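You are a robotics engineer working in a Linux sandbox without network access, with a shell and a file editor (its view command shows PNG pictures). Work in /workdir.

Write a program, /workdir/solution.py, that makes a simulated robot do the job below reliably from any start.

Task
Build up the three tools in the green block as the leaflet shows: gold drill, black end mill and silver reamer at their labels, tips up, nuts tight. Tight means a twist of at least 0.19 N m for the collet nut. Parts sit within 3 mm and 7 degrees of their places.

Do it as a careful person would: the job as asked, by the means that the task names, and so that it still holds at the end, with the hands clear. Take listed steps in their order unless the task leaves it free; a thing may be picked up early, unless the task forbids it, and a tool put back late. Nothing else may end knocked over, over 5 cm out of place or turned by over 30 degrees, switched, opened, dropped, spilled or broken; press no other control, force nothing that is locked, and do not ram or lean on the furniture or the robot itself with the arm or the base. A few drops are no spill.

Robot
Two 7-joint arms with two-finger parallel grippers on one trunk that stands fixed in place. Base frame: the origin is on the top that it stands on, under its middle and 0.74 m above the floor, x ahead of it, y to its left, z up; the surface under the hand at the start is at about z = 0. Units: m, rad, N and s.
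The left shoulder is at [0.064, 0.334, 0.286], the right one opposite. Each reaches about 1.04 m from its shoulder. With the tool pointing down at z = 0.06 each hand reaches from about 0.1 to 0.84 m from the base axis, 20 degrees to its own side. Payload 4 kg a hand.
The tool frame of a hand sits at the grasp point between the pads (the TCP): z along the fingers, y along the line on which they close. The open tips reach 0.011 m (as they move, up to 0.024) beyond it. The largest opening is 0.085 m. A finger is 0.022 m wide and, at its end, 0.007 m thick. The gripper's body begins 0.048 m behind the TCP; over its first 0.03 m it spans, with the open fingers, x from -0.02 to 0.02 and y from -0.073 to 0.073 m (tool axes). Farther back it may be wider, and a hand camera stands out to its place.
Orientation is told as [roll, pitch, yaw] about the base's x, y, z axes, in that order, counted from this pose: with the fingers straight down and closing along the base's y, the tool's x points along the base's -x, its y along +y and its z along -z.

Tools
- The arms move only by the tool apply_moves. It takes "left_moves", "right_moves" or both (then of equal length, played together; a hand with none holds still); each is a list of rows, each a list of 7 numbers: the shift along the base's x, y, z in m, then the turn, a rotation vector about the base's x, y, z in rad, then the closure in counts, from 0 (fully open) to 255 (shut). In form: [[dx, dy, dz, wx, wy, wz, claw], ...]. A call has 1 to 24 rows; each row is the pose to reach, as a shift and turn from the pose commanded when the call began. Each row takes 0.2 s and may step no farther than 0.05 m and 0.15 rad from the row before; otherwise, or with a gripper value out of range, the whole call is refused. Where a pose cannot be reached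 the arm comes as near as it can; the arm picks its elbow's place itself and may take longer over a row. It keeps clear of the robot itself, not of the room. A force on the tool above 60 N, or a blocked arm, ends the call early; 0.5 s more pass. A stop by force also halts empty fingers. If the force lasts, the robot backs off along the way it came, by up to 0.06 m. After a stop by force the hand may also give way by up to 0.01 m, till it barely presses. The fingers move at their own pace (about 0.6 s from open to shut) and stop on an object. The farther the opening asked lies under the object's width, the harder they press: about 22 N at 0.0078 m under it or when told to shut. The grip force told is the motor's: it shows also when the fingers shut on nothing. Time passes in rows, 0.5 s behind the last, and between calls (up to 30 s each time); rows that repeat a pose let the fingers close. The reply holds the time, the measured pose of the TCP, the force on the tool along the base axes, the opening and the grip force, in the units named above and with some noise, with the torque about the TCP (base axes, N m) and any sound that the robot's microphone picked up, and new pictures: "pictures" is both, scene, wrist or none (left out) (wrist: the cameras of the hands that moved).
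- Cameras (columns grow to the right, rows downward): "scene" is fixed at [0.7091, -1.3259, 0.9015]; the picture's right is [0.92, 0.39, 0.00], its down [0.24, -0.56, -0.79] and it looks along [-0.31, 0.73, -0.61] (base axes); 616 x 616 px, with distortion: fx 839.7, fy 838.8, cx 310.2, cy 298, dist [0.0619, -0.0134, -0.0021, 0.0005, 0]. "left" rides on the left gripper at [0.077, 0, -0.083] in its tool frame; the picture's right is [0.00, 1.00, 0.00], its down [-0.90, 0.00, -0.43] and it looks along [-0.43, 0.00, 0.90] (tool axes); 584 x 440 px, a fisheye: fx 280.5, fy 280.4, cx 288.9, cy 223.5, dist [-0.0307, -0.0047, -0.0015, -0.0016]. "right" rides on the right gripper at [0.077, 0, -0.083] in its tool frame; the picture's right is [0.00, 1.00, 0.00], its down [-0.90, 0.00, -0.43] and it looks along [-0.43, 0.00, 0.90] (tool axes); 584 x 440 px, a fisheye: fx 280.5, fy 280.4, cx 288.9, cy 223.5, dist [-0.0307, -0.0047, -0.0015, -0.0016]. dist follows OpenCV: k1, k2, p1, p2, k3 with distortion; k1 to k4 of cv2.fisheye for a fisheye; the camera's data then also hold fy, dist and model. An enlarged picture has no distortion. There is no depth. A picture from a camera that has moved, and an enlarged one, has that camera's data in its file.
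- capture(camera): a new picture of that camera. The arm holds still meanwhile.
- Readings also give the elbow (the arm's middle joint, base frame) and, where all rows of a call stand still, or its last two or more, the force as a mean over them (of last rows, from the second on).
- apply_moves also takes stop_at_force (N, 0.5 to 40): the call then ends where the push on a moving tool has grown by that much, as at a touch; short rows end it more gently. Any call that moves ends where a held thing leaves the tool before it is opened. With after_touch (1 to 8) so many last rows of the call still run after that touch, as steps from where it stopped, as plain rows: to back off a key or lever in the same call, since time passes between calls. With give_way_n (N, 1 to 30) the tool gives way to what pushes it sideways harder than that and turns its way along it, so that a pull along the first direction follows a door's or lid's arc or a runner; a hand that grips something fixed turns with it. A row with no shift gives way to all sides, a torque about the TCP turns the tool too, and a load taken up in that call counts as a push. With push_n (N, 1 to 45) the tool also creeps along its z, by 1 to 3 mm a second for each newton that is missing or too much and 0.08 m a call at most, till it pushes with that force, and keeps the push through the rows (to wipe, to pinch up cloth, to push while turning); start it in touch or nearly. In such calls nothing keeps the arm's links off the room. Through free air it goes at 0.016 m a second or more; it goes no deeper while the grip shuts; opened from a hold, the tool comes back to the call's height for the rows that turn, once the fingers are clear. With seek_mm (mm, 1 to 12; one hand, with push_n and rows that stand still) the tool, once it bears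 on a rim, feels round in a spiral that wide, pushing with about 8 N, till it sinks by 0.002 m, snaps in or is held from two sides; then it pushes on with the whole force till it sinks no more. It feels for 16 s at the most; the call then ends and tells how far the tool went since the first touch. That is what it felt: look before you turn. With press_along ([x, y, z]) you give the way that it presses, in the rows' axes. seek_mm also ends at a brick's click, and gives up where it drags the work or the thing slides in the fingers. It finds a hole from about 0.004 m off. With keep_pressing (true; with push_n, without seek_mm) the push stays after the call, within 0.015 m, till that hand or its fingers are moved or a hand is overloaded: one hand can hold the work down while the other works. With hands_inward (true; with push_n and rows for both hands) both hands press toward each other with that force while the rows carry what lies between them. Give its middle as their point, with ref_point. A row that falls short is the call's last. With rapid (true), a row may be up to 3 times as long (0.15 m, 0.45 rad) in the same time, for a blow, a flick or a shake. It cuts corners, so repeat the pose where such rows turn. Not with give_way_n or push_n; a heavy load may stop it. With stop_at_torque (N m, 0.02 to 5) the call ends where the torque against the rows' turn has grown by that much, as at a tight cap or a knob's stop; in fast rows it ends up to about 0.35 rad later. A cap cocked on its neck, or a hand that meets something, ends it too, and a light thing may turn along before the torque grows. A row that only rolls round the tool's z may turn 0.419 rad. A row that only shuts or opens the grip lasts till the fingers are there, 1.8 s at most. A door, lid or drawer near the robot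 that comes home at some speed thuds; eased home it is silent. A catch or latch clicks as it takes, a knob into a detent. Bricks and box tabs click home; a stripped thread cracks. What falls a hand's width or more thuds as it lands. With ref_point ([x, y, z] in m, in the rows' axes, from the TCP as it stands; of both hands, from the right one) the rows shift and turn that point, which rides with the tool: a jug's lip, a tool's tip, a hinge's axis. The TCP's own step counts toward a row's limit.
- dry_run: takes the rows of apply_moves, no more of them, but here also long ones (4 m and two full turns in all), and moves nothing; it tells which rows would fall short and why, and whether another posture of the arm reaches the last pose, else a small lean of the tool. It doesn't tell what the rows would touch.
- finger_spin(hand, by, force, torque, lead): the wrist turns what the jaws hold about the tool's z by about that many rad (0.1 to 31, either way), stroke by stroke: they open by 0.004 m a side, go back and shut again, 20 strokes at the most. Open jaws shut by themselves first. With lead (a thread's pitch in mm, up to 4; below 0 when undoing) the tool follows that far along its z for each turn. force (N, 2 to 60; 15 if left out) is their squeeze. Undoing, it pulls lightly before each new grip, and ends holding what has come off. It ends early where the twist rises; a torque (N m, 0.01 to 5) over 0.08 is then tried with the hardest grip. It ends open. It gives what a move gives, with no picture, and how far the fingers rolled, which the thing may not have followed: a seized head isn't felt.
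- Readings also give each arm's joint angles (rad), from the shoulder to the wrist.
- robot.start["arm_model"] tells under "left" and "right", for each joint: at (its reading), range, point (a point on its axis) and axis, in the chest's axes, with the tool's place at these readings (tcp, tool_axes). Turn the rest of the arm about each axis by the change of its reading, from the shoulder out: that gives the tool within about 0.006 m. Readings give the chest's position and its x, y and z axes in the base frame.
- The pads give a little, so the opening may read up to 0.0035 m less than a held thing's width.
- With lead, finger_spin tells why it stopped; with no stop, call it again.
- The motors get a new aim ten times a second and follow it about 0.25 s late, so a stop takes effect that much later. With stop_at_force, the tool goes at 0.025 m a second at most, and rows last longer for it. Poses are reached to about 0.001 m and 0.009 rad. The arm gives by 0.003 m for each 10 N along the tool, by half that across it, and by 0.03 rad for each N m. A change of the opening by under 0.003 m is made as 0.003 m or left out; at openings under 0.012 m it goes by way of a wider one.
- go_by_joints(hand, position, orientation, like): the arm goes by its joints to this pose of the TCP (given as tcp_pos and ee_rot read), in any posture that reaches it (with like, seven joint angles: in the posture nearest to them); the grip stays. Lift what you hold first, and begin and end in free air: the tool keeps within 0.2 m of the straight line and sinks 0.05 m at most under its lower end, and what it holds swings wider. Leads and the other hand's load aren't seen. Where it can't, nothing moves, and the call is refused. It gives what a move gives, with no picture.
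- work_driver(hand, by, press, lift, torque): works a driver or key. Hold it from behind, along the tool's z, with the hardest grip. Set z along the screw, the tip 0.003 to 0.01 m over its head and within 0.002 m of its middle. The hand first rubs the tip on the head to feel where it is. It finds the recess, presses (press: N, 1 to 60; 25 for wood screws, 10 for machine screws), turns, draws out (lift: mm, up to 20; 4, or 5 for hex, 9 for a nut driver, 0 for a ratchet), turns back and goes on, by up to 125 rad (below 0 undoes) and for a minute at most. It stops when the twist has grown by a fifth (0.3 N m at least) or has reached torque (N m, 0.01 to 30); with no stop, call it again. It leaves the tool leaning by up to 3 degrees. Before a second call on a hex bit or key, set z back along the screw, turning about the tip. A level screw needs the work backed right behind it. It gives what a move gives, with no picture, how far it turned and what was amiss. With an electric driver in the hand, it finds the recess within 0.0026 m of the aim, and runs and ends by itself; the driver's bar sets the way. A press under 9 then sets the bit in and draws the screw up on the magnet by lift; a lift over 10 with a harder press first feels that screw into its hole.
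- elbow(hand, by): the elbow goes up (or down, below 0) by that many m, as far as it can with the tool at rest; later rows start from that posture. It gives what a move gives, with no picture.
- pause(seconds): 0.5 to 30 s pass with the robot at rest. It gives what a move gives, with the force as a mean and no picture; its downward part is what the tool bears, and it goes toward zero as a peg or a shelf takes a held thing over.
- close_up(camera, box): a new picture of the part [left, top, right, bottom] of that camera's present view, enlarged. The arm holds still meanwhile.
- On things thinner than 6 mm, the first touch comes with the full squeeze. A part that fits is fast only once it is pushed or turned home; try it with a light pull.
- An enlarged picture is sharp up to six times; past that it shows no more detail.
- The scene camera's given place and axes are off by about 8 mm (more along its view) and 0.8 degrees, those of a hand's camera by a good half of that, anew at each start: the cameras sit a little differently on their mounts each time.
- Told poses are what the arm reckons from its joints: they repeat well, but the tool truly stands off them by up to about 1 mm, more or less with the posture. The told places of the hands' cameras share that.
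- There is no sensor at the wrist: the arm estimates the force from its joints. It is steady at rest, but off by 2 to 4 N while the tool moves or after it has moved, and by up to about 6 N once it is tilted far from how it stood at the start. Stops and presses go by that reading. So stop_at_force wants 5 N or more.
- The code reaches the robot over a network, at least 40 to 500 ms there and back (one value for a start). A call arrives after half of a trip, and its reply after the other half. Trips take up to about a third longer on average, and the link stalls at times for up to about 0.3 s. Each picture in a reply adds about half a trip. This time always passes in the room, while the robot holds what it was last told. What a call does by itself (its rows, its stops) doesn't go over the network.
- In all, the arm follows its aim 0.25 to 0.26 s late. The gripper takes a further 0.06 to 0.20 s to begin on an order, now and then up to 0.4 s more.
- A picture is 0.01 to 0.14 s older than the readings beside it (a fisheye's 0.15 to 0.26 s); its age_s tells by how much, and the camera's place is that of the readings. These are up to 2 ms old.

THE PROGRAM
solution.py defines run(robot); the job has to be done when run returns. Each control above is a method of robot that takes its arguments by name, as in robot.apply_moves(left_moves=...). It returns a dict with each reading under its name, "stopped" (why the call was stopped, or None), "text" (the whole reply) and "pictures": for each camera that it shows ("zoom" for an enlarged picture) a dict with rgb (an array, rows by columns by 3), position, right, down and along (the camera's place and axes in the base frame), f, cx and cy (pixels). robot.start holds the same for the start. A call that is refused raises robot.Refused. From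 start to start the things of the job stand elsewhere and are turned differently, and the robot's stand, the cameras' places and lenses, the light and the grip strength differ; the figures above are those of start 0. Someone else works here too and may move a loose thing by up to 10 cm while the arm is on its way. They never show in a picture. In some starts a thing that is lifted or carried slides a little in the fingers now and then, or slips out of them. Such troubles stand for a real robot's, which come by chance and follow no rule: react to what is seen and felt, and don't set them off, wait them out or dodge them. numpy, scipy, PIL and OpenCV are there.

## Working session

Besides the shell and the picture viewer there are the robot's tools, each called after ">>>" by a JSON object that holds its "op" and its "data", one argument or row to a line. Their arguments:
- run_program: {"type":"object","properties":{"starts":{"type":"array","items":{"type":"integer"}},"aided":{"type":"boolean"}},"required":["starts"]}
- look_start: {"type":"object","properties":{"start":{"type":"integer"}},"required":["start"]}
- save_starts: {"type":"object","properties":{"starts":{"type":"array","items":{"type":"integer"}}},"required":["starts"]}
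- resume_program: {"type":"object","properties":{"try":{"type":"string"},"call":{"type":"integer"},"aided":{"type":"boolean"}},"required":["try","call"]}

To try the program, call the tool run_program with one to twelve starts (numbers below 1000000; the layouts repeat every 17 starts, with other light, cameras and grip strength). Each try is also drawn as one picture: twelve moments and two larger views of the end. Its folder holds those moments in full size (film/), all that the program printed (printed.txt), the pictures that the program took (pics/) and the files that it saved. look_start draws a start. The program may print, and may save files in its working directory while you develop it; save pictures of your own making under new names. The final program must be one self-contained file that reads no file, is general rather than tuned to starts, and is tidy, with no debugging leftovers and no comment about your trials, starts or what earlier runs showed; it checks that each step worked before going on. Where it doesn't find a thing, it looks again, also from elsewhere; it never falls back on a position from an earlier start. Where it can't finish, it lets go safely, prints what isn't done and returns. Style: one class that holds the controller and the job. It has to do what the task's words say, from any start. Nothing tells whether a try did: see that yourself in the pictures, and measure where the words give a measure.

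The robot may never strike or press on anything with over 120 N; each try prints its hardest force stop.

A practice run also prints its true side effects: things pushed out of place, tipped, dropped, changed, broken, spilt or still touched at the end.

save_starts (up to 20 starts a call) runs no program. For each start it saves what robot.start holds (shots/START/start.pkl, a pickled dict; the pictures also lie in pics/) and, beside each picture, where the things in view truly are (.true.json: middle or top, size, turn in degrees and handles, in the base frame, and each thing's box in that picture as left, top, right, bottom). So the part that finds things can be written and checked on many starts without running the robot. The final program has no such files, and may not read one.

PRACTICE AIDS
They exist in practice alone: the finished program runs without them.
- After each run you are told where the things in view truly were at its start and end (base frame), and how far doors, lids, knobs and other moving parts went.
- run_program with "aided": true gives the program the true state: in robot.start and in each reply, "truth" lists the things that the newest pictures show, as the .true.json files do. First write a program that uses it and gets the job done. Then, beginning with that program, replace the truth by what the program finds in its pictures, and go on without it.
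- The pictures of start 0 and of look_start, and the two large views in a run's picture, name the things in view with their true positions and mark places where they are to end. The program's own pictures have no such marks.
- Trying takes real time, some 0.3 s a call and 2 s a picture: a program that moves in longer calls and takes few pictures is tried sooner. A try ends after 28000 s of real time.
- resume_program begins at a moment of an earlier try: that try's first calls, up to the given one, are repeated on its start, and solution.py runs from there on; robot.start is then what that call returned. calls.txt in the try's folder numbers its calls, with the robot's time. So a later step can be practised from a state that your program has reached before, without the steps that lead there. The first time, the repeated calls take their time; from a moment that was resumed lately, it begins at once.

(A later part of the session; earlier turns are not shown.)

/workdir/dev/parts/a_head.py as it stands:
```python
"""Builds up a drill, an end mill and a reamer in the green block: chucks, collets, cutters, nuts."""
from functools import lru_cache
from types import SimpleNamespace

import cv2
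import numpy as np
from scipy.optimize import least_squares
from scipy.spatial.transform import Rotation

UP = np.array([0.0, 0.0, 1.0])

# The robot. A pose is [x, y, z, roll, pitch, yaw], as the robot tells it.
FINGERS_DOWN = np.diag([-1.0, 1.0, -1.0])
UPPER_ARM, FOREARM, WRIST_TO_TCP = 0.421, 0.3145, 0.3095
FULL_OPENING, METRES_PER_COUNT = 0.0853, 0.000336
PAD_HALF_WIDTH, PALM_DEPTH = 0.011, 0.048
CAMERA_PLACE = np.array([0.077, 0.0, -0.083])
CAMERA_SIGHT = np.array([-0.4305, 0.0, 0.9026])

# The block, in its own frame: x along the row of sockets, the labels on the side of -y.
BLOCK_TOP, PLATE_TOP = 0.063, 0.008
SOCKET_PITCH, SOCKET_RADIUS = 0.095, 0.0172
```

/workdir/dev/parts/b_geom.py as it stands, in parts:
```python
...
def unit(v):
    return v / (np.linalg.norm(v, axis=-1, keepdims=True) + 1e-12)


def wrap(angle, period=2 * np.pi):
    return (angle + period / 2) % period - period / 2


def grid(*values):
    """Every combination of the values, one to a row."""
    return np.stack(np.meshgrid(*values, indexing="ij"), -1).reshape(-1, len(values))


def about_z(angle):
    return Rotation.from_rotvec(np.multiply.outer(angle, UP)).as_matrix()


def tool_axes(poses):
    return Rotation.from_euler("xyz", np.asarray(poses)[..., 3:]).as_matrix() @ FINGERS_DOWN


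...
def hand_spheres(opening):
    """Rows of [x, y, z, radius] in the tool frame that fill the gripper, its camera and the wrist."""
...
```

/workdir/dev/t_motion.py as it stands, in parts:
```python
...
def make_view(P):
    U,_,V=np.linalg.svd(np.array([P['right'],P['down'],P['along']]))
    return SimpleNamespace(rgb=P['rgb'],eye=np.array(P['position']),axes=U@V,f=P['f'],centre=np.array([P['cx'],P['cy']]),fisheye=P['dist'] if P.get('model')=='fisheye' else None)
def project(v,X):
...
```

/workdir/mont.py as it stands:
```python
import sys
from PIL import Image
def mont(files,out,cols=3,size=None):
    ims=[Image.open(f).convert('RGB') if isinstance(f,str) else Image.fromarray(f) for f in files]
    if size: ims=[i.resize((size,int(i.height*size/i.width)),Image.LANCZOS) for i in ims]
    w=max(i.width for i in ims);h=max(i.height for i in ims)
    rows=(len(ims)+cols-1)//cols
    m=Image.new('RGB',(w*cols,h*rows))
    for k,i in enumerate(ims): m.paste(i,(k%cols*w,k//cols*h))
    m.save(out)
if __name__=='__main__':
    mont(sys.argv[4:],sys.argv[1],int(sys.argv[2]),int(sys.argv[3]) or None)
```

>>> {"op": "run_program", "data": {
  "starts": [2,3,4,5,6,7,9,10,12,13],
  "aided": true
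}}

```text
start 2: the program ran to its end; ended at 27 s after 46 calls; force stops 0; side effects: none; picture: runs/018_start2/film.png
truly, at the start (base frame, m): collet chuck middle [0.125, -0.266, 0.049], turned 144.0 degrees; collet middle [0.378, -0.224, 0.018], turned -83.0 degrees; twist drill middle [0.588, -0.529, 0.044], turned -25.0 degrees; collet chuck middle [0.236, -0.396, 0.049], turned -126.0 degrees; collet middle [0.498, -0.707, 0.018], turned -64.0 degrees; end mill middle [0.618, -0.464, 0.041], turned -25.0 degrees; collet chuck middle [0.251, -0.12, 0.049], turned -44.0 degrees; collet middle [0.367, -0.579, 0.018], turned 126.0 degrees; reamer middle [0.557, -0.594, 0.046], turned -25.0 degrees; collet nut middle [0.61, -0.619, 0.035], turned -25.0 degrees; collet nut middle [0.64, -0.553, 0.035], turned -25.0 degrees; collet nut middle [0.67, -0.488, 0.035], turned -25.0 degrees; leaflet middle [0.569, -0.112, 0.133], turned -38.0 degrees; collet stand middle [0.588, -0.529, 0.012], turned -25.0 degrees
truly, at the end (base frame, m): collet chuck middle [0.125, -0.266, 0.049], turned 144.0 degrees; collet middle [0.378, -0.224, 0.018], turned -83.0 degrees; twist drill middle [0.588, -0.529, 0.044], turned -25.0 degrees; collet chuck middle [0.236, -0.396, 0.049], turned -126.0 degrees; collet middle [0.498, -0.707, 0.018], turned -64.0 degrees; end mill middle [0.618, -0.464, 0.041], turned -25.0 degrees; collet chuck middle [0.251, -0.12, 0.049], turned -44.0 degrees; collet middle [0.367, -0.579, 0.018], turned 126.0 degrees; reamer middle [0.557, -0.594, 0.046], turned -25.0 degrees; collet nut middle [0.61, -0.619, 0.035], turned -25.0 degrees; collet nut middle [0.64, -0.553, 0.035], turned -25.0 degrees; collet nut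 middle [0.67, -0.488, 0.035], turned -25.0 degrees; leaflet middle [0.569, -0.112, 0.133], turned -38.0 degrees; blue holder stand middle [0.106, -0.134, 0.028], turned -45.0 degrees
block [ 0.353 -0.323] -49.1
grip 30.1 pics 34 130

start 3: the program ran to its end; ended at 33 s after 43 calls; force stops 0; side effects: none; picture: runs/018_start3/film.png
truly, at the start (base frame, m): collet chuck middle [0.235, 0.366, 0.049], turned -27.0 degrees; collet middle [0.197, 0.427, 0.018], turned 80.0 degrees; twist drill middle [0.094, 0.119, 0.044], turned -133.0 degrees; collet chuck middle [0.449, 0.241, 0.049], turned -77.0 degrees; collet middle [0.406, 0.184, 0.018], turned 175.0 degrees; end mill middle [0.147, 0.071, 0.041], turned -133.0 degrees; collet chuck middle [0.247, 0.516, 0.049], turned -34.0 degrees; collet middle [0.181, 0.33, 0.018], turned -148.0 degrees; reamer middle [0.042, 0.168, 0.046], turned -133.0 degrees; collet nut middle [0.002, 0.126, 0.035], turned -133.0 degrees; collet nut middle [0.055, 0.077, 0.035], turned -133.0 degrees; collet nut middle [0.108, 0.028, 0.035], turned -133.0 degrees; leaflet middle [0.494, 0.007, 0.133], turned -140.0 degrees; blue holder stand middle [0.467, 0.495, 0.028], turned -135.0 degrees; collet stand middle [0.094, 0.119, 0.012], turned -133.0 degrees
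truly, at the end (base frame, m): collet chuck middle [0.235, 0.366, 0.049], turned -27.0 degrees; collet middle [0.197, 0.427, 0.018], turned 80.0 degrees; twist drill middle [0.094, 0.119, 0.044], turned -133.0 degrees; collet chuck middle [0.449, 0.241, 0.049], turned -77.0 degrees; collet middle [0.406, 0.184, 0.018], turned 175.0 degrees; end mill middle [0.147, 0.071, 0.041], turned -133.0 degrees; collet chuck middle [0.247, 0.516, 0.049], turned -34.0 degrees; collet middle [0.181, 0.33, 0.018], turned -148.0 degrees; reamer middle [0.042, 0.168, 0.046], turned -133.0 degrees; collet nut middle [0.002, 0.126, 0.035], turned -133.0 degrees; collet nut middle [0.055, 0.077, 0.035], turned -133.0 degrees; collet nut middle [0.108, 0.028, 0.035], turned -133.0 degrees; leaflet middle [0.494, 0.007, 0.133], turned -140.0 degrees; collet stand middle [0.094, 0.119, 0.012], turned -133.0 degrees; blue holder stand middle [0.467, 0.495, 0.028], turned -135.0 degrees
block [0.296 0.277] -135.5
no path
fail -0.28 -0.06
no path
fail -0.33 0.1
grip 16.6 pics 35 132

start 4: the program ran to its end; ended at 36 s after 46 calls; force stops 0; side effects: none; picture: runs/018_start4/film.png
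truly, at the start (base frame, m): collet chuck middle [0.146, -0.354, 0.023], turned -45.0 degrees; collet middle [0.545, -0.407, 0.018], turned -83.0 degrees; twist drill middle [0.414, -0.587, 0.044], turned -49.0 degrees; collet chuck middle [0.187, -0.111, 0.049], turned -152.0 degrees; collet middle [0.174, -0.376, 0.018], turned 162.0 degrees; end mill middle [0.468, -0.539, 0.041], turned -49.0 degrees; collet chuck middle [0.366, -0.252, 0.049], turned 147.0 degrees; collet middle [0.223, -0.446, 0.018], turned -11.0 degrees; reamer middle [0.36, -0.635, 0.046], turned -49.0 degrees; collet nut middle [0.398, -0.678, 0.035], turned -49.0 degrees; collet nut middle [0.452, -0.63, 0.035], turned -49.0 degrees; collet nut middle [0.506, -0.583, 0.035], turned -49.0 degrees; leaflet middle [0.399, -0.008, 0.133], turned -37.0 degrees; collet stand middle [0.414, -0.587, 0.012], turned -49.0 degrees
truly, at the end (base frame, m): collet chuck middle [0.146, -0.354, 0.023], turned -45.0 degrees; collet middle [0.545, -0.407, 0.018], turned -83.0 degrees; twist drill middle [0.414, -0.587, 0.044], turned -49.0 degrees; collet chuck middle [0.187, -0.111, 0.049], turned -152.0 degrees; collet middle [0.174, -0.376, 0.018], turned 162.0 degrees; end mill middle [0.468, -0.539, 0.041], turned -49.0 degrees; collet chuck middle [0.366, -0.252, 0.049], turned 147.0 degrees; collet middle [0.223, -0.446, 0.018], turned -11.0 degrees; reamer middle [0.36, -0.635, 0.046], turned -49.0 degrees; collet nut middle [0.398, -0.678, 0.035], turned -49.0 degrees; collet nut middle [0.452, -0.63, 0.035], turned -49.0 degrees; collet nut middle [0.506, -0.583, 0.035], turned -49.0 degrees; leaflet middle [0.399, -0.008, 0.133], turned -37.0 degrees; blue holder stand middle [0.035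, -0.134, 0.028], turned -45.0 degrees
block [ 0.28  -0.301] -46.8
grip 19.5 pics 34 117

start 5: the program ran to its end; ended at 46 s after 46 calls; force stops 0; side effects: none; picture: runs/018_start5/film.png
truly, at the start (base frame, m): collet chuck middle [0.195, -0.097, 0.049], turned 126.0 degrees; collet middle [0.41, -0.232, 0.018], turned 123.0 degrees; twist drill middle [0.534, -0.463, 0.044], turned -62.0 degrees; collet chuck middle [0.252, -0.426, 0.049], turned -8.0 degrees; collet middle [0.32, -0.157, 0.011], turned 175.0 degrees; end mill middle [0.598, -0.429, 0.041], turned -62.0 degrees; collet chuck middle [0.374, -0.178, 0.049], turned -47.0 degrees; collet middle [0.335, -0.384, 0.026], turned -20.0 degrees; reamer middle [0.47, -0.497, 0.046], turned -62.0 degrees; collet nut middle [0.497, -0.548, 0.035], turned -62.0 degrees; collet nut middle [0.561, -0.514, 0.035], turned -62.0 degrees; collet nut middle [0.625, -0.481, 0.035], turned -62.0 degrees; leaflet middle [0.439, 0.003, 0.133], turned -47.0 degrees; collet stand middle [0.534, -0.463, 0.012], turned -62.0 degrees
truly, at the end (base frame, m): collet chuck middle [0.195, -0.097, 0.049], turned 126.0 degrees; collet middle [0.41, -0.232, 0.018], turned 123.0 degrees; twist drill middle [0.534, -0.463, 0.044], turned -62.0 degrees; collet chuck middle [0.252, -0.426, 0.049], turned -8.0 degrees; collet middle [0.32, -0.157, 0.011], turned 175.0 degrees; end mill middle [0.598, -0.429, 0.041], turned -62.0 degrees; collet chuck middle [0.374, -0.178, 0.049], turned -47.0 degrees; collet middle [0.335, -0.384, 0.026], turned -20.0 degrees; reamer middle [0.47, -0.497, 0.046], turned -62.0 degrees; collet nut middle [0.497, -0.548, 0.035], turned -62.0 degrees;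 collet nut middle [0.561, -0.514, 0.035], turned -62.0 degrees; collet nut middle [0.625, -0.481, 0.035], turned -62.0 degrees; leaflet middle [0.439, 0.003, 0.133], turned -47.0 degrees; blue holder stand middle [0.071, -0.099, 0.028], turned -45.0 degrees
block [ 0.309 -0.296] -55.6
grip 29.3 pics 34 153

start 6: the program ran to its end; ended at 36 s after 46 calls; force stops 0; side effects: none; picture: runs/018_start6/film.png
truly, at the start (base frame, m): collet chuck middle [0.156, -0.362, 0.049], turned 4.0 degrees; collet middle [0.233, -0.346, 0.018], turned 28.0 degrees; twist drill middle [0.566, -0.472, 0.044], turned -32.0 degrees; collet chuck middle [0.236, -0.067, 0.049], turned 59.0 degrees; collet middle [0.429, -0.359, 0.018], turned 69.0 degrees; end mill middle [0.605, -0.411, 0.041], turned -32.0 degrees; collet chuck middle [0.112, 0.04, 0.049], turned 134.0 degrees; collet middle [0.418, -0.657, 0.018], turned 155.0 degrees; reamer middle [0.528, -0.532, 0.046], turned -32.0 degrees; collet nut middle [0.577, -0.563, 0.035], turned -32.0 degrees; collet nut middle [0.615, -0.503, 0.035], turned -32.0 degrees; collet nut middle [0.654, -0.442, 0.035], turned -32.0 degrees; leaflet middle [0.451, -0.065, 0.133], turned -49.0 degrees; collet stand middle [0.566, -0.472, 0.012], turned -32.0 degrees
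truly, at the end (base frame, m): collet chuck middle [0.156, -0.362, 0.049], turned 4.0 degrees; collet middle [0.233, -0.346, 0.018], turned 28.0 degrees; twist drill middle [0.566, -0.472, 0.044], turned -32.0 degrees; collet chuck middle [0.236, -0.067, 0.049], turned 59.0 degrees; collet middle [0.429, -0.359, 0.018], turned 69.0 degrees; end mill middle [0.605, -0.411, 0.041], turned -32.0 degrees; collet chuck middle [0.112, 0.04, 0.049], turned 134.0 degrees; collet middle [0.418, -0.657, 0.018], turned 155.0 degrees; reamer middle [0.528, -0.532, 0.046], turned -32.0 degrees; collet nut middle [0.577, -0.563, 0.035], turned -32.0 degrees; collet nut middle [0.615, -0.503, 0.035], turned -32.0 degrees; collet nut middle [0.654, -0.442, 0.035], turned -32.0 degrees; blue holder stand middle [0.071, -0.099, 0.028], turned -45.0 degrees; leaflet middle [0.451, -0.065, 0.133], turned -49.0 degrees
block [ 0.298 -0.268] -47.3
grip 27.8 pics 34 138

start 7: the program ran to its end; ended at 34 s after 44 calls; force stops 0; side effects: none; picture: runs/018_start7/film.png
truly, at the start (base frame, m): collet chuck middle [0.588, 0.358, 0.049], turned -116.0 degrees; collet middle [-0.103, 0.163, 0.018], turned 155.0 degrees; twist drill middle [0.097, 0.129, 0.044], turned -139.0 degrees; collet chuck middle [0.216, 0.348, 0.049], turned 157.0 degrees; collet middle [0.173, 0.042, 0.018], turned -145.0 degrees; end mill middle [0.144, 0.075, 0.041], turned -139.0 degrees; collet chuck middle [0.252, 0.427, 0.049], turned 12.0 degrees; collet middle [0.183, -0.015, 0.018], turned -28.0 degrees; reamer middle [0.049, 0.183, 0.046], turned -139.0 degrees; collet nut middle [0.006, 0.145, 0.035], turned -139.0 degrees; collet nut middle [0.053, 0.091, 0.035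], turned -139.0 degrees; collet nut middle [0.101, 0.037, 0.035], turned -139.0 degrees; leaflet middle [0.457, 0.035, 0.133], turned -136.0 degrees; blue holder stand middle [0.466, 0.495, 0.028], turned -135.0 degrees; collet stand middle [0.097, 0.129, 0.012], turned -139.0 degrees
truly, at the end (base frame, m): collet chuck middle [0.588, 0.358, 0.049], turned -116.0 degrees; collet middle [-0.103, 0.163, 0.018], turned 155.0 degrees; twist drill middle [0.097, 0.129, 0.044], turned -139.0 degrees; collet chuck middle [0.216, 0.348, 0.049], turned 157.0 degrees; collet middle [0.173, 0.042, 0.018], turned -145.0 degrees; end mill middle [0.144, 0.075, 0.041], turned -139.0 degrees; collet chuck middle [0.252, 0.427, 0.049], turned 12.0 degrees; collet middle [0.183, -0.015, 0.018], turned -28.0 degrees; reamer middle [0.049, 0.183, 0.046], turned -139.0 degrees; collet nut middle [0.006, 0.145, 0.035], turned -139.0 degrees; collet nut middle [0.053, 0.091, 0.035], turned -139.0 degrees; collet nut middle [0.101, 0.037, 0.035], turned -139.0 degrees; leaflet middle [0.457, 0.035, 0.133], turned -136.0 degrees; collet stand middle [0.097, 0.129, 0.012], turned -139.0 degrees
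block [0.305 0.276] -133.3
grip 26.5 pics 32 127

start 9: the program ran to its end; ended at 30 s after 45 calls; force stops 0; side effects: none; picture: runs/018_start9/film.png
truly, at the start (base frame, m): collet chuck middle [0.159, -0.327, 0.049], turned -35.0 degrees; collet middle [0.661, -0.517, 0.018], turned -113.0 degrees; twist drill middle [0.502, -0.412, 0.044], turned -44.0 degrees; collet chuck middle [0.242, -0.063, 0.022], turned 85.0 degrees; collet middle [0.36, -0.562, 0.018], turned 131.0 degrees; end mill middle [0.551, -0.36, 0.041], turned -44.0 degrees; collet chuck middle [0.404, -0.21, 0.022], turned -23.0 degrees; collet middle [0.24, -0.327, 0.018], turned -88.0 degrees; reamer middle [0.452, -0.464, 0.046], turned -44.0 degrees; collet nut middle [0.494, -0.504, 0.035], turned -44.0 degrees; collet nut middle [0.544, -0.452, 0.035], turned -44.0 degrees; collet nut middle [0.593, -0.4, 0.035], turned -44.0 degrees; leaflet middle [0.461, 0.01, 0.133], turned -50.0 degrees; collet stand middle [0.502, -0.412, 0.012], turned -44.0 degrees
truly, at the end (base frame, m): collet chuck middle [0.159, -0.327, 0.049], turned -35.0 degrees; collet middle [0.661, -0.517, 0.018], turned -113.0 degrees; twist drill middle [0.502, -0.412, 0.044], turned -44.0 degrees; collet chuck middle [0.242, -0.063, 0.022], turned 85.0 degrees; collet middle [0.36, -0.562, 0.018], turned 131.0 degrees; end mill middle [0.551, -0.36, 0.041], turned -44.0 degrees; collet chuck middle [0.404, -0.21, 0.022], turned -23.0 degrees; collet middle [0.24, -0.327, 0.018], turned -88.0 degrees; reamer middle [0.452, -0.464, 0.046], turned -44.0 degrees; collet nut middle [0.494, -0.504, 0.035], turned -44.0 degrees; collet nut middle [0.544, -0.452, 0.035], turned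 -44.0 degrees; collet nut middle [0.593, -0.4, 0.035], turned -44.0 degrees; blue holder stand middle [0.115, -0.126, 0.028], turned -12.0 degrees; leaflet middle [0.461, 0.01, 0.133], turned -50.0 degrees
block [ 0.295 -0.249] -45.0
grip 21.0 pics 33 127

start 10: the program ran to its end; ended at 39 s after 46 calls; force stops 0; side effects: none; picture: runs/018_start10/film.png
truly, at the start (base frame, m): collet chuck middle [0.154, -0.308, 0.049], turned 34.0 degrees; collet middle [0.274, -0.355, 0.018], turned -62.0 degrees; twist drill middle [0.494, -0.468, 0.044], turned -72.0 degrees; collet chuck middle [0.111, -0.181, 0.022], turned -5.0 degrees; collet middle [0.402, -0.204, 0.018], turned -26.0 degrees; end mill middle [0.563, -0.445, 0.041], turned -72.0 degrees; collet chuck middle [0.326, -0.123, 0.049], turned -19.0 degrees; collet middle [0.442, -0.677, 0.018], turned 174.0 degrees; reamer middle [0.426, -0.491, 0.046], turned -72.0 degrees; collet nut middle [0.444, -0.546, 0.035], turned -72.0 degrees; collet nut middle [0.513, -0.523, 0.035], turned -72.0 degrees; collet nut middle [0.581, -0.5, 0.035], turned -72.0 degrees; leaflet middle [0.566, -0.093, 0.133], turned -53.0 degrees; collet stand middle [0.494, -0.468, 0.012], turned -72.0 degrees
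truly, at the end (base frame, m): collet chuck middle [0.154, -0.308, 0.049], turned 34.0 degrees; collet middle [0.274, -0.355, 0.018], turned -62.0 degrees; twist drill middle [0.494, -0.468, 0.044], turned -72.0 degrees; collet chuck middle [0.111, -0.181, 0.022], turned -5.0 degrees; collet middle [0.402, -0.204, 0.018], turned -26.0 degrees; end mill middle [0.563, -0.445, 0.041], turned -72.0 degrees; collet chuck middle [0.326, -0.123, 0.049], turned -19.0 degrees; collet middle [0.442, -0.677, 0.018], turned 174.0 degrees; reamer middle [0.426, -0.491, 0.046], turned -72.0 degrees; collet nut middle [0.444, -0.546, 0.035], turned -72.0 degrees; collet nut middle [0.513, -0.523, 0.035], turned -72.0 degrees; collet nut middle [0.581, -0.5, 0.035], turned -72.0 degrees; blue holder stand middle [0.071, -0.099, 0.028], turned -45.0 degrees; leaflet middle [0.566, -0.093, 0.133], turned -53.0 degrees
block [ 0.296 -0.266] -47.4
grip 21.4 pics 34 140

start 12: the program ran to its end; ended at 47 s after 46 calls; force stops 0; side effects: none; picture: runs/018_start12/film.png
truly, at the start (base frame, m): collet chuck middle [0.165, -0.366, 0.049], turned 63.0 degrees; collet middle [0.419, -0.216, 0.018], turned -133.0 degrees; twist drill middle [0.491, -0.502, 0.044], turned -12.0 degrees; collet chuck middle [0.145, -0.275, 0.049], turned 44.0 degrees; collet middle [0.21, -0.434, 0.018], turned -91.0 degrees; end mill middle [0.506, -0.432, 0.041], turned -12.0 degrees; collet chuck middle [0.319, -0.189, 0.049], turned -165.0 degrees; collet middle [0.283, -0.535, 0.018], turned 150.0 degrees; reamer middle [0.476, -0.573, 0.046], turned -12.0 degrees; collet nut middle [0.533, -0.585, 0.035], turned -12.0 degrees; collet nut middle [0.548, -0.515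, 0.035], turned -12.0 degrees; collet nut middle [0.563, -0.444, 0.035], turned -12.0 degrees; leaflet middle [0.441, -0.025, 0.133], turned -47.0 degrees; collet stand middle [0.491, -0.502, 0.012], turned -12.0 degrees
truly, at the end (base frame, m): collet chuck middle [0.165, -0.366, 0.049], turned 63.0 degrees; collet middle [0.419, -0.216, 0.018], turned -133.0 degrees; twist drill middle [0.491, -0.502, 0.044], turned -12.0 degrees; collet chuck middle [0.145, -0.275, 0.049], turned 44.0 degrees; collet middle [0.21, -0.434, 0.018], turned -91.0 degrees; end mill middle [0.506, -0.432, 0.041], turned -12.0 degrees; collet chuck middle [0.319, -0.189, 0.049], turned -165.0 degrees; collet middle [0.283, -0.535, 0.018], turned 150.0 degrees; reamer middle [0.476, -0.573, 0.046], turned -12.0 degrees; collet nut middle [0.533, -0.585, 0.035], turned -12.0 degrees; collet nut middle [0.548, -0.515, 0.035], turned -12.0 degrees; collet nut middle [0.563, -0.444, 0.035], turned -12.0 degrees; blue holder stand middle [0.071, -0.099, 0.028], turned -45.0 degrees; leaflet middle [0.441, -0.025, 0.133], turned -47.0 degrees
block [ 0.307 -0.272] -49.4
grip 17.8 pics 34 128

start 13: the program ran to its end; ended at 44 s after 41 calls; force stops 0; side effects: none; picture: runs/018_start13/film.png
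truly, at the start (base frame, m): collet chuck middle [0.282, -0.467, 0.049], turned -10.0 degrees; collet middle [0.504, -0.357, 0.018], turned -108.0 degrees; twist drill middle [0.471, -0.515, 0.044], turned -41.0 degrees; collet chuck middle [0.367, -0.216, 0.049], turned -106.0 degrees; collet middle [0.619, -0.553, 0.018], turned -34.0 degrees; end mill middle [0.518, -0.461, 0.041], turned -41.0 degrees; collet chuck middle [0.095, -0.24, 0.049], turned 164.0 degrees; collet middle [0.526, -0.313, 0.018], turned -141.0 degrees; reamer middle [0.424, -0.57, 0.046], turned -41.0 degrees; collet nut middle [0.468, -0.608, 0.035], turned -41.0 degrees; collet nut middle [0.515, -0.553, 0.035], turned -41.0 degrees; collet nut middle [0.562, -0.499, 0.035], turned -41.0 degrees; collet stand middle [0.471, -0.515, 0.012], turned -41.0 degrees; leaflet middle [0.577, -0.112, 0.133], turned -54.0 degrees; blue holder stand middle [0.071, -0.099, 0.028], turned -45.0 degrees
truly, at the end (base frame, m): collet chuck middle [0.282, -0.467, 0.049], turned -10.0 degrees; collet middle [0.504, -0.357, 0.018], turned -108.0 degrees; twist drill middle [0.471, -0.515, 0.044], turned -41.0 degrees; collet chuck middle [0.367, -0.216, 0.049], turned -106.0 degrees; collet middle [0.619, -0.553, 0.018], turned -34.0 degrees; end mill middle [0.518, -0.461, 0.041], turned -41.0 degrees; collet chuck middle [0.095, -0.24, 0.049], turned 164.0 degrees; collet middle [0.526, -0.313, 0.018], turned -141.0 degrees; reamer middle [0.424, -0.57, 0.046], turned -41.0 degrees; collet nut middle [0.468, -0.608, 0.035], turned -41.0 degrees; collet nut middle [0.515, -0.553, 0.035], turned -41.0 degrees; collet nut middle [0.562, -0.499, 0.035], turned -41.0 degrees; blue holder stand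 middle [0.071, -0.099, 0.028], turned -45.0 degrees; leaflet middle [0.577, -0.112, 0.133], turned -54.0 degrees; collet stand middle [0.471, -0.515, 0.012], turned -41.0 degrees
block [ 0.313 -0.283] -49.4
no path
fail -0.28 -0.06
no path
fail -0.33 0.1
grip 21.7 pics 33 143
```

```bash
cd /workdir; python3 - <<'E'
import pickle,sys
from mont import mont
ims=[]
for s,picks in((4,[('collet chuck',0),('collet chuck',2),('collet',3),('socket',1),('end mill',0),('reamer',0)]),(9,[('collet chuck',0),('collet chuck',2),('collet chuck',4),('socket',4),('collet',0),('twist drill',0)]),(5,[('collet',0),('collet',2),('collet',4),('socket',7),('collet chuck',0),('reamer',0)])):
    P=pickle.load(open(f'runs/018_start{s}/pics.pkl','rb'))
    for t,k in picks:
        L=[p for p in P if p['tag']==t]; ims.append(L[min(k,len(L)-1)]['rgb'])
mont(ims,'/tmp/a.png',6,330)
E
```

```text
(no output)
```

View /tmp/a.png

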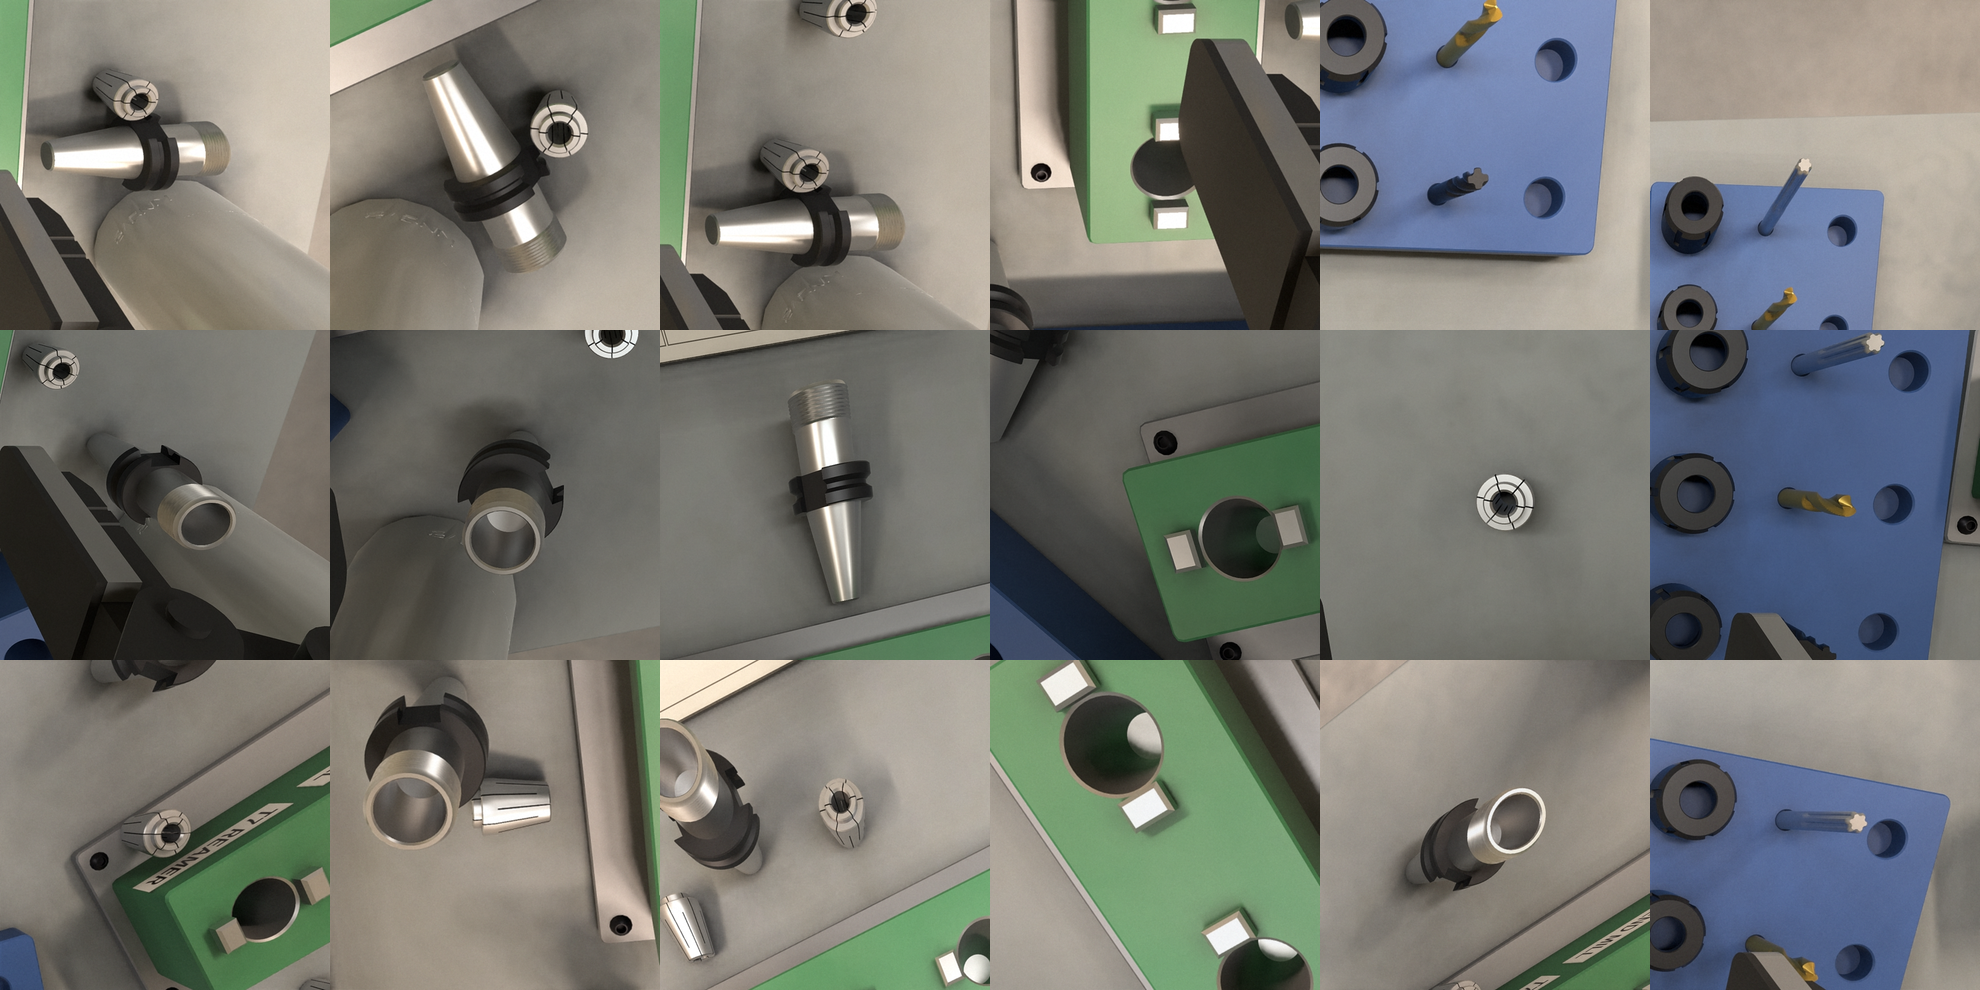

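```bash
cd /workdir/dev; cat >> parts/a_head.py <<'E'

# Outlines of the round things as (height, radius), from the foot up and over the top face.
PROFILES = {
    "socket": [(0, SOCKET_RADIUS), (0, 0.016)],
    "chuck": [(0, 0.009), (0.048, 0.0159), (0.048, 0.023), (0.064, 0.023), (0.064, 0.015), (0.084, 0.015),
              (0.084, 0.016), (0.098, 0.016), (0.098, 0.0125)],
    "collet": [(0, 0.009), (0.027, 0.0125), (0.0305, 0.0125), (0.0305, 0.0087), (0.035, 0.0087), (0.035, 0.0055)],
    "nut": [(0, 0.021), (0.022, 0.021), (0.022, 0.0098)],
    "drill": [(0, 0.005), (0.076, 0.005)],
    "mill": [(0, 0.005), (0.070, 0.005)],
    "reamer": [(0, 0.005), (0.080, 0.005)],
}
E
cat > parts/c_vision.py <<'E'


# ---------------------------------------------------------------- pictures

def make_view(picture, mount=np.zeros(6), hand=()):
    """A picture with its camera. What the spheres in hand cover is marked as unseen."""
    left, _, right = np.linalg.svd([picture["right"], picture["down"], picture["along"]])
    view = SimpleNamespace(rgb=picture["rgb"], told=(np.array(picture["position"]), left @ right), edges={},
                           focal=np.array([picture["f"], picture.get("fy", picture["f"])]),
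                           centre=np.array([picture["cx"], picture["cy"]]),
                           fisheye=picture["dist"] if picture.get("model") == "fisheye" else None)
    set_mount(view, mount)
    view.seen = np.ones(view.rgb.shape[:2], np.float32)
    if view.fisheye is not None:
        rows, columns = np.indices(view.seen.shape)
        view.seen[np.hypot(columns - view.centre[0], rows - view.centre[1]) > view.focal[0]] = 0
    for *centre, radius in hand:
        if (centre - view.eye) @ view.axes[2] > 1.5 * radius:
            ring = about_z(np.linspace(0, 2 * np.pi, 12))[:, 0] @ frame_along(unit(centre - view.eye)).T
            cv2.fillConvexPoly(view.seen, project(view, centre + (radius + 0.002) * ring).astype(np.int32), 0)
    return view


def set_mount(view, mount):
    """Corrects the told place of a camera by a shift and a turn in its own axes."""
    eye, axes = view.told
    view.eye, view.axes = eye + mount[:3] @ axes, Rotation.from_rotvec(mount[3:]).as_matrix() @ axes


def frame_along(axis, towards=(0.6, 0.8, 1e-3)):
    """Axes, as columns, with z along the axis and x as near to the other direction as can be."""
    y = unit(np.cross(axis, towards) + 1e-9)
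    return np.stack([np.cross(y, axis), y, np.broadcast_to(axis, y.shape)], -1)


def project(view, points):
    local = (points.astype(np.float32) - view.eye.astype(np.float32)) @ view.axes.T.astype(np.float32)
    if view.fisheye is None:
        scale = 1 / np.maximum(local[..., 2], 1e-3)
    else:
        off_axis = np.hypot(local[..., 0], local[..., 1]) + 1e-9
        angle = np.minimum(np.arctan2(off_axis, local[..., 2]), 1.4)
        scale = angle * np.polyval(np.float32([*view.fisheye[::-1], 1]), angle * angle) / off_axis
    return local[..., :2] * scale[..., None] * view.focal.astype(np.float32) + view.centre.astype(np.float32)


def read_pixels(image, pixels):
    flat = pixels.reshape(-1, 2)
    padded = np.pad(flat, ((0, -len(flat) % 1024), (0, 0))).reshape(-1, 1024, 2)
    values = cv2.remap(image, padded, None, cv2.INTER_LINEAR)
    return values.reshape(-1, *image.shape[2:])[:len(flat)].reshape(pixels.shape[:-1] + image.shape[2:])


def agreement(views, image_of, points):
    """The mean of an image's values at these points in space, over the views that see them."""
    total = count = 0
    for view in views:
        pixels = project(view, points)
        total, count = total + read_pixels(image_of(view) * view.seen, pixels), count + read_pixels(view.seen, pixels)
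    return total / np.maximum(count, 1)


def colour_lead(view, channel):
    """Where one of red, green and blue clearly leads the other two."""
    rgb = cv2.GaussianBlur(view.rgb, (0, 0), 0.8).astype(np.float32)
    return rgb[..., channel] - np.delete(rgb, channel, -1).max(-1) > 0.15 * rgb[..., channel] + 2


def edge_field(view, blur):
    """Edges as vectors of twice their angle, about 1 long whatever their contrast; blur is in radians."""
    if blur not in view.edges:
        focal = view.focal[0]
        sharp = max(0.7, 0.0006 * focal)
        image = cv2.GaussianBlur(np.log(view.rgb.astype(np.float32) + 20), (0, 0), sharp)
        dx, dy = (cv2.Sobel(image, cv2.CV_32F, i, 1 - i, scale=sharp / 8) for i in (1, 0))
        field = np.stack([(dx * dx - dy * dy).mean(-1), 2 * (dx * dy).mean(-1)], -1)
        strength = (dx * dx + dy * dy).mean(-1)
        reach = 2 * int(2 * sharp) + 1
        field *= (view.seen / (cv2.dilate(strength, np.ones((reach, reach))) + 0.015 ** 2))[..., None]
        view.edges[blur] = cv2.GaussianBlur(field, (0, 0), blur * focal) * np.float32(np.hypot(1, blur * focal / sharp))
    return view.edges[blur]


@lru_cache(maxsize=None)
def contours(kind, hidden, count):
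    """Points and tangents of the edges that show on a thing whose lowest part is hidden,
    for every 4 degrees between its axis and the line of sight, with the camera towards +x."""
    profile = np.array(PROFILES[kind])
    points, tangents = [], []
    for height, radius in profile:
        ring = about_z(np.arange(0, 2 * np.pi, 0.0005 / radius))
        points.append(ring[:, :, 0] * radius + height * UP)
        tangents.append(ring[:, :, 1])
    for low, high in zip(profile, profile[1:]):
        side = np.linspace(low, high, int((high[0] - low[0]) / 0.0005))
        for sign in (-1, 1):
            points.append(np.c_[0 * side[:, 0], sign * side[:, 1], side[:, 0]])
            tangents.append(np.tile(unit(np.array([0, sign * (high[1] - low[1]), high[0] - low[0]])), (len(side), 1)))
    points, tangents = np.vstack(points), np.vstack(tangents)
    table = []
    for angle in np.radians(np.arange(0, 181, 4)):
        sight = np.array([np.sin(angle), 0, np.cos(angle)])
        rays = points + np.geomspace(0.001, 0.08, 24)[:, None, None] * sight
        wall = np.interp(rays[..., 2], *profile.T, left=0, right=0)
        shown = ~(np.hypot(rays[..., 0], rays[..., 1]) < wall - 0.0003).any(0) & (points[:, 2] >= hidden)
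        length = np.cumsum(shown * np.linalg.norm(np.cross(tangents, sight), axis=1) + 1e-9)
        chosen = np.searchsorted(length, (np.arange(count) + 0.5) / count * length[-1])
        table.append([points[chosen], points[chosen] + 0.0005 * tangents[chosen]])
    return np.array(table, np.float32)


def edge_match(view, points, onward, blur):
    """How well the picture's edges run from each point towards its onward neighbour, from -1 to 1."""
    pixels = project(view, points)
    run = project(view, onward) - pixels
    x, y = run[..., 0], run[..., 1]
    field = read_pixels(edge_field(view, blur), pixels)
    return (field[..., 0] * (y * y - x * x) - field[..., 1] * 2 * x * y) / (x * x + y * y + 1e-9)


def outline_match(kind, feet, axes, view, blur, hidden=0.0, count=128):
    """How well a thing's outline lies on the picture's edges, for each of many places and directions."""
    sight = unit(view.eye - feet - axes * PROFILES[kind][-1][0] * 0.7)
    steps = np.rint(np.degrees(np.arccos(np.clip((sight * axes).sum(-1), -1, 1))) / 4).astype(int)
    frames = frame_along(axes, sight).transpose(0, 2, 1).astype(np.float32)
    points = contours(kind, hidden, count)[steps] @ frames[:, None] + feet[:, None, None].astype(np.float32)
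    return edge_match(view, points[:, 0], points[:, 1], blur).mean(-1)


def maximise(score, spread, rounds=6, tries=160):
    """The offset with the best score, by drawing offsets ever closer round the best ones so far."""
    random = np.random.default_rng(0)
    mean, shape = np.zeros(len(spread)), np.diag(spread)
    for _ in range(rounds):
        drawn = np.vstack([mean, mean + random.standard_normal((tries, len(shape))) @ shape])
        best = drawn[np.argsort(-score(drawn))[:tries // 10]]
        mean = best[:4].mean(0)
        shape = np.linalg.qr(np.vstack([(best - mean) / np.sqrt(len(best)), 0.25 * shape]), mode="r")
    return mean
E
cat > common.py <<'E'
import sys,pickle,time,glob; sys.path.insert(0,'/workdir')
from mont import mont
for f in sorted(glob.glob('/workdir/dev/parts/[a-d]_*.py')): exec(compile(open(f).read(),f,'exec'))
np.set_printoptions(precision=4,suppress=True,linewidth=170)
def load(s):
    return pickle.load(open(glob.glob(f'/workdir/runs/01[78]_start{s}/pics.pkl')[0],'rb'))
def view_of(P,mount=np.zeros(6)):
    hand=()
    if 'pose' in P:
        sp=hand_spheres(0.0853); hand=np.c_[P['pose'][:3]+sp[:,:3]@tool_axes(P['pose']).T,sp[:,3]]
    v=make_view(P,mount,hand); v.tag=P['tag']; return v
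def truths(Ps):
    T={}
    for P in Ps:
        for t in P.get('truth') or []: T[(t['name'],*np.round(t['centre'],2))]=t
    return list(T.values())
STARTS=[1,2,3,4,5,6,7,9,10,12,13,16]
E
cat > p1.py <<'E'
from common import *
def rect(mask,G):
    m=cv2.morphologyEx(mask.astype(np.uint8),cv2.MORPH_OPEN,np.ones((3,3))); n,lab,st,_=cv2.connectedComponentsWithStats(m)
    return cv2.minAreaRect(G[lab==1+st[1:,4].argmax()][:,:2].astype(np.float32))
out={}; ims=[]
for s in STARTS:
    Ps=load(s); W=[view_of(P) for P in Ps if P['tag']=='wide']; t0=time.time()
    G=grid(np.arange(0,.6,.002),np.arange(-.6,.6,.002),[BLOCK_TOP]).reshape(300,600,3)
    A=agreement(W,lambda v:colour_lead(v,1),G); c,sz,a=rect(A>.55,G); a=np.radians(a+90*(sz[0]<sz[1]))
    sh=np.array([.06,.33*np.sign(c[1])]); a+=np.pi*(np.array([-np.sin(a),np.cos(a)])@(c-sh)<0)
    def sockets(x): return np.array([x[0],x[1],BLOCK_TOP])+np.outer([-1,0,1],about_z(x[2])[:,0])*SOCKET_PITCH
    res=[]
    for V in (W,W+[view_of(P) for P in Ps if P['tag'] in('socket','block')]):
        x=np.r_[c,wrap(a),np.zeros(6)]
        for reach,blur in((0.014,0.003),(0.003,0.001)):
            obs=[]
            for v in V:
                set_mount(v,x[3:])
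                for k,S in enumerate(sockets(x)):
                    if read_pixels(v.seen,project(v,S+grid([-.017,.017],[-.017,.017],[0]))).mean()<.7: continue
                    f=lambda d:outline_match('socket',S+np.c_[d,0*d[:,0]],np.tile(UP,(len(d),1)),v,blur,count=64)
                    g=grid(*[np.linspace(-reach,reach,19)]*2); d0=g[f(g).argmax()]; d=d0+maximise(lambda d:f(d+d0),[reach/18]*2,4,60); sc=f(d[None])[0]
                    if sc>.25: obs.append((v,k,project(v,S+np.r_[d,0]),sc))
            def err(x):
                S=sockets(x); e=[]
                for v,k,u,sc in obs:
                    set_mount(v,x[3:]); X=(S[k]-v.eye)@v.axes.T
                    if v.fisheye is None: p=X[:2]/X[2]*v.focal+v.centre
                    else: r=np.hypot(*X[:2]); t=np.arctan2(r,X[2]); p=X[:2]/r*t*np.polyval([*v.fisheye[::-1],1],t*t)*v.focal+v.centre
                    e.append((p-u)/v.focal*300)
                return np.r_[np.ravel(e),x[3:6]*30,x[6:]*15]
            r=least_squares(err,x,loss='cauchy',f_scale=reach*100,x_scale=.001); x=r.x
        res.append(x); print(s,len(obs),np.round(x[:2],4),round(np.degrees(x[2]),2),(x[3:]*1e3).round(1),'res',np.percentile(abs(r.fun[:-6]),[50,90]).round(2),'sc',np.percentile([o[3] for o in obs],[10,50]).round(2),round(time.time()-t0,1))
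    out[s]=x
pickle.dump(out,open('cal.pkl','wb'))
E
python3 p1.py
```

```text
1 15 [ 0.2975 -0.2687] -44.92 [ 6.9  1.1  6.7 -5.7 -5.5 -2.3] res [0.2  2.08] sc [0.42 0.5 ] 0.6
1 27 [ 0.2974 -0.2684] -45.08 [ 6.7 -0.7  9.  -3.9 -5.2 -5.5] res [0.24 1.36] sc [0.42 0.5 ] 1.2
2 17 [ 0.3302 -0.3033] -45.42 [  0.8   6.1  -3.8  -6.9 -11.8  -0.2] res [0.57 1.86] sc [0.4  0.46] 0.6
2 27 [ 0.3306 -0.3032] -45.13 [  0.5   4.9  -4.2  -2.7 -10.8   0.1] res [0.43 1.57] sc [0.41 0.54] 1.5
3 20 [0.2971 0.2687] -134.66 [-2.5 -0.9 -3.5 10.1  5.7  2.6] res [0.12 1.51] sc [0.45 0.47] 0.7
3 31 [0.2967 0.2686] -134.81 [-2.8  2.8 -3.  -3.5  3.3  1.3] res [0.26 1.28] sc [0.44 0.5 ] 1.5
4 17 [ 0.2606 -0.3045] -44.97 [ 4.5  2.6 -4.3 -6.4 -3.1  3.7] res [0.24 1.46] sc [0.4  0.47] 0.7
4 27 [ 0.2609 -0.3047] -45.06 [ 3.1  1.1 -2.4 -5.8 -7.   0.8] res [0.28 1.38] sc [0.37 0.5 ] 1.5
5 15 [ 0.2972 -0.2675] -45.05 [-5.   7.4  7.9 -5.1 -2.6 -5. ] res [0.16 1.74] sc [0.43 0.48] 0.6
5 24 [ 0.2971 -0.2682] -44.94 [-5.1  6.3  7.6 -0.8 -1.7 -4. ] res [0.18 1.3 ] sc [0.44 0.52] 1.4
6 15 [ 0.2967 -0.2679] -44.92 [-1.  -0.9 -0.5  2.3 -2.9 -0.7] res [0.2  1.37] sc [0.4  0.48] 0.6
6 24 [ 0.2971 -0.2681] -44.97 [-2.7 -1.2  1.7 -0.3 -7.5 -2.9] res [0.27 1.52] sc [0.4  0.53] 1.3
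7 15 [0.2978 0.2694] -134.59 [ 7.4 -8.6  1.9 20.3 19.3  5.3] res [0.19 1.57] sc [0.42 0.48] 0.6
7 24 [0.2964 0.269 ] -134.94 [ 6.7 -3.1  0.1  4.1 15.2  4. ] res [0.33 1.77] sc [0.42 0.51] 1.4
9 14 [ 0.2962 -0.2672] -44.98 [-4.2  3.7 -4.  -7.9  5.4  4.3] res [0.11 0.83] sc [0.44 0.5 ] 0.7
9 24 [ 0.2966 -0.2672] -44.98 [ -6.5   3.5  -1.8 -11.4  -0.1   0.1] res [0.22 1.03] sc [0.43 0.55] 1.5
10 15 [ 0.2973 -0.2694] -44.93 [ -4.    6.1  -2.4 -11.5  -8.   -7.4] res [0.19 1.55] sc [0.39 0.49] 0.6
10 25 [ 0.2969 -0.269 ] -45.0 [ -6.8   1.5  -0.4   1.  -15.   -9.4] res [0.26 1.41] sc [0.38 0.53] 1.4
12 15 [ 0.2981 -0.2694] -44.94 [ -2.4  -3.1   1.3   9.5 -11.7  -4.9] res [0.09 1.26] sc [0.42 0.48] 0.6
12 24 [ 0.2976 -0.2692] -45.08 [ 0.3  1.1 -1.2 -4.5 -1.9 -3.5] res [0.21 1.27] sc [0.45 0.52] 1.3
13 20 [ 0.2968 -0.2695] -45.2 [ -2.6   0.7   0.8 -12.    7.8   4.6] res [0.13 1.24] sc [0.42 0.47] 0.7
13 30 [ 0.2958 -0.2687] -44.96 [-7.4 -1.1  3.2 -8.8 -3.8  1.8] res [0.29 1.61] sc [0.43 0.53] 1.6
16 16 [0.2967 0.34  ] -134.89 [ 3.9  4.4 -6.8 -7.2  5.8 -7.9] res [0.25 2.14] sc [0.43 0.49] 0.6
16 28 [0.2968 0.3395] -134.74 [ 1.4  2.8 -4.1 -6.8 -0.5 -7.7] res [0.35 1.67] sc [0.4  0.49] 1.2
```

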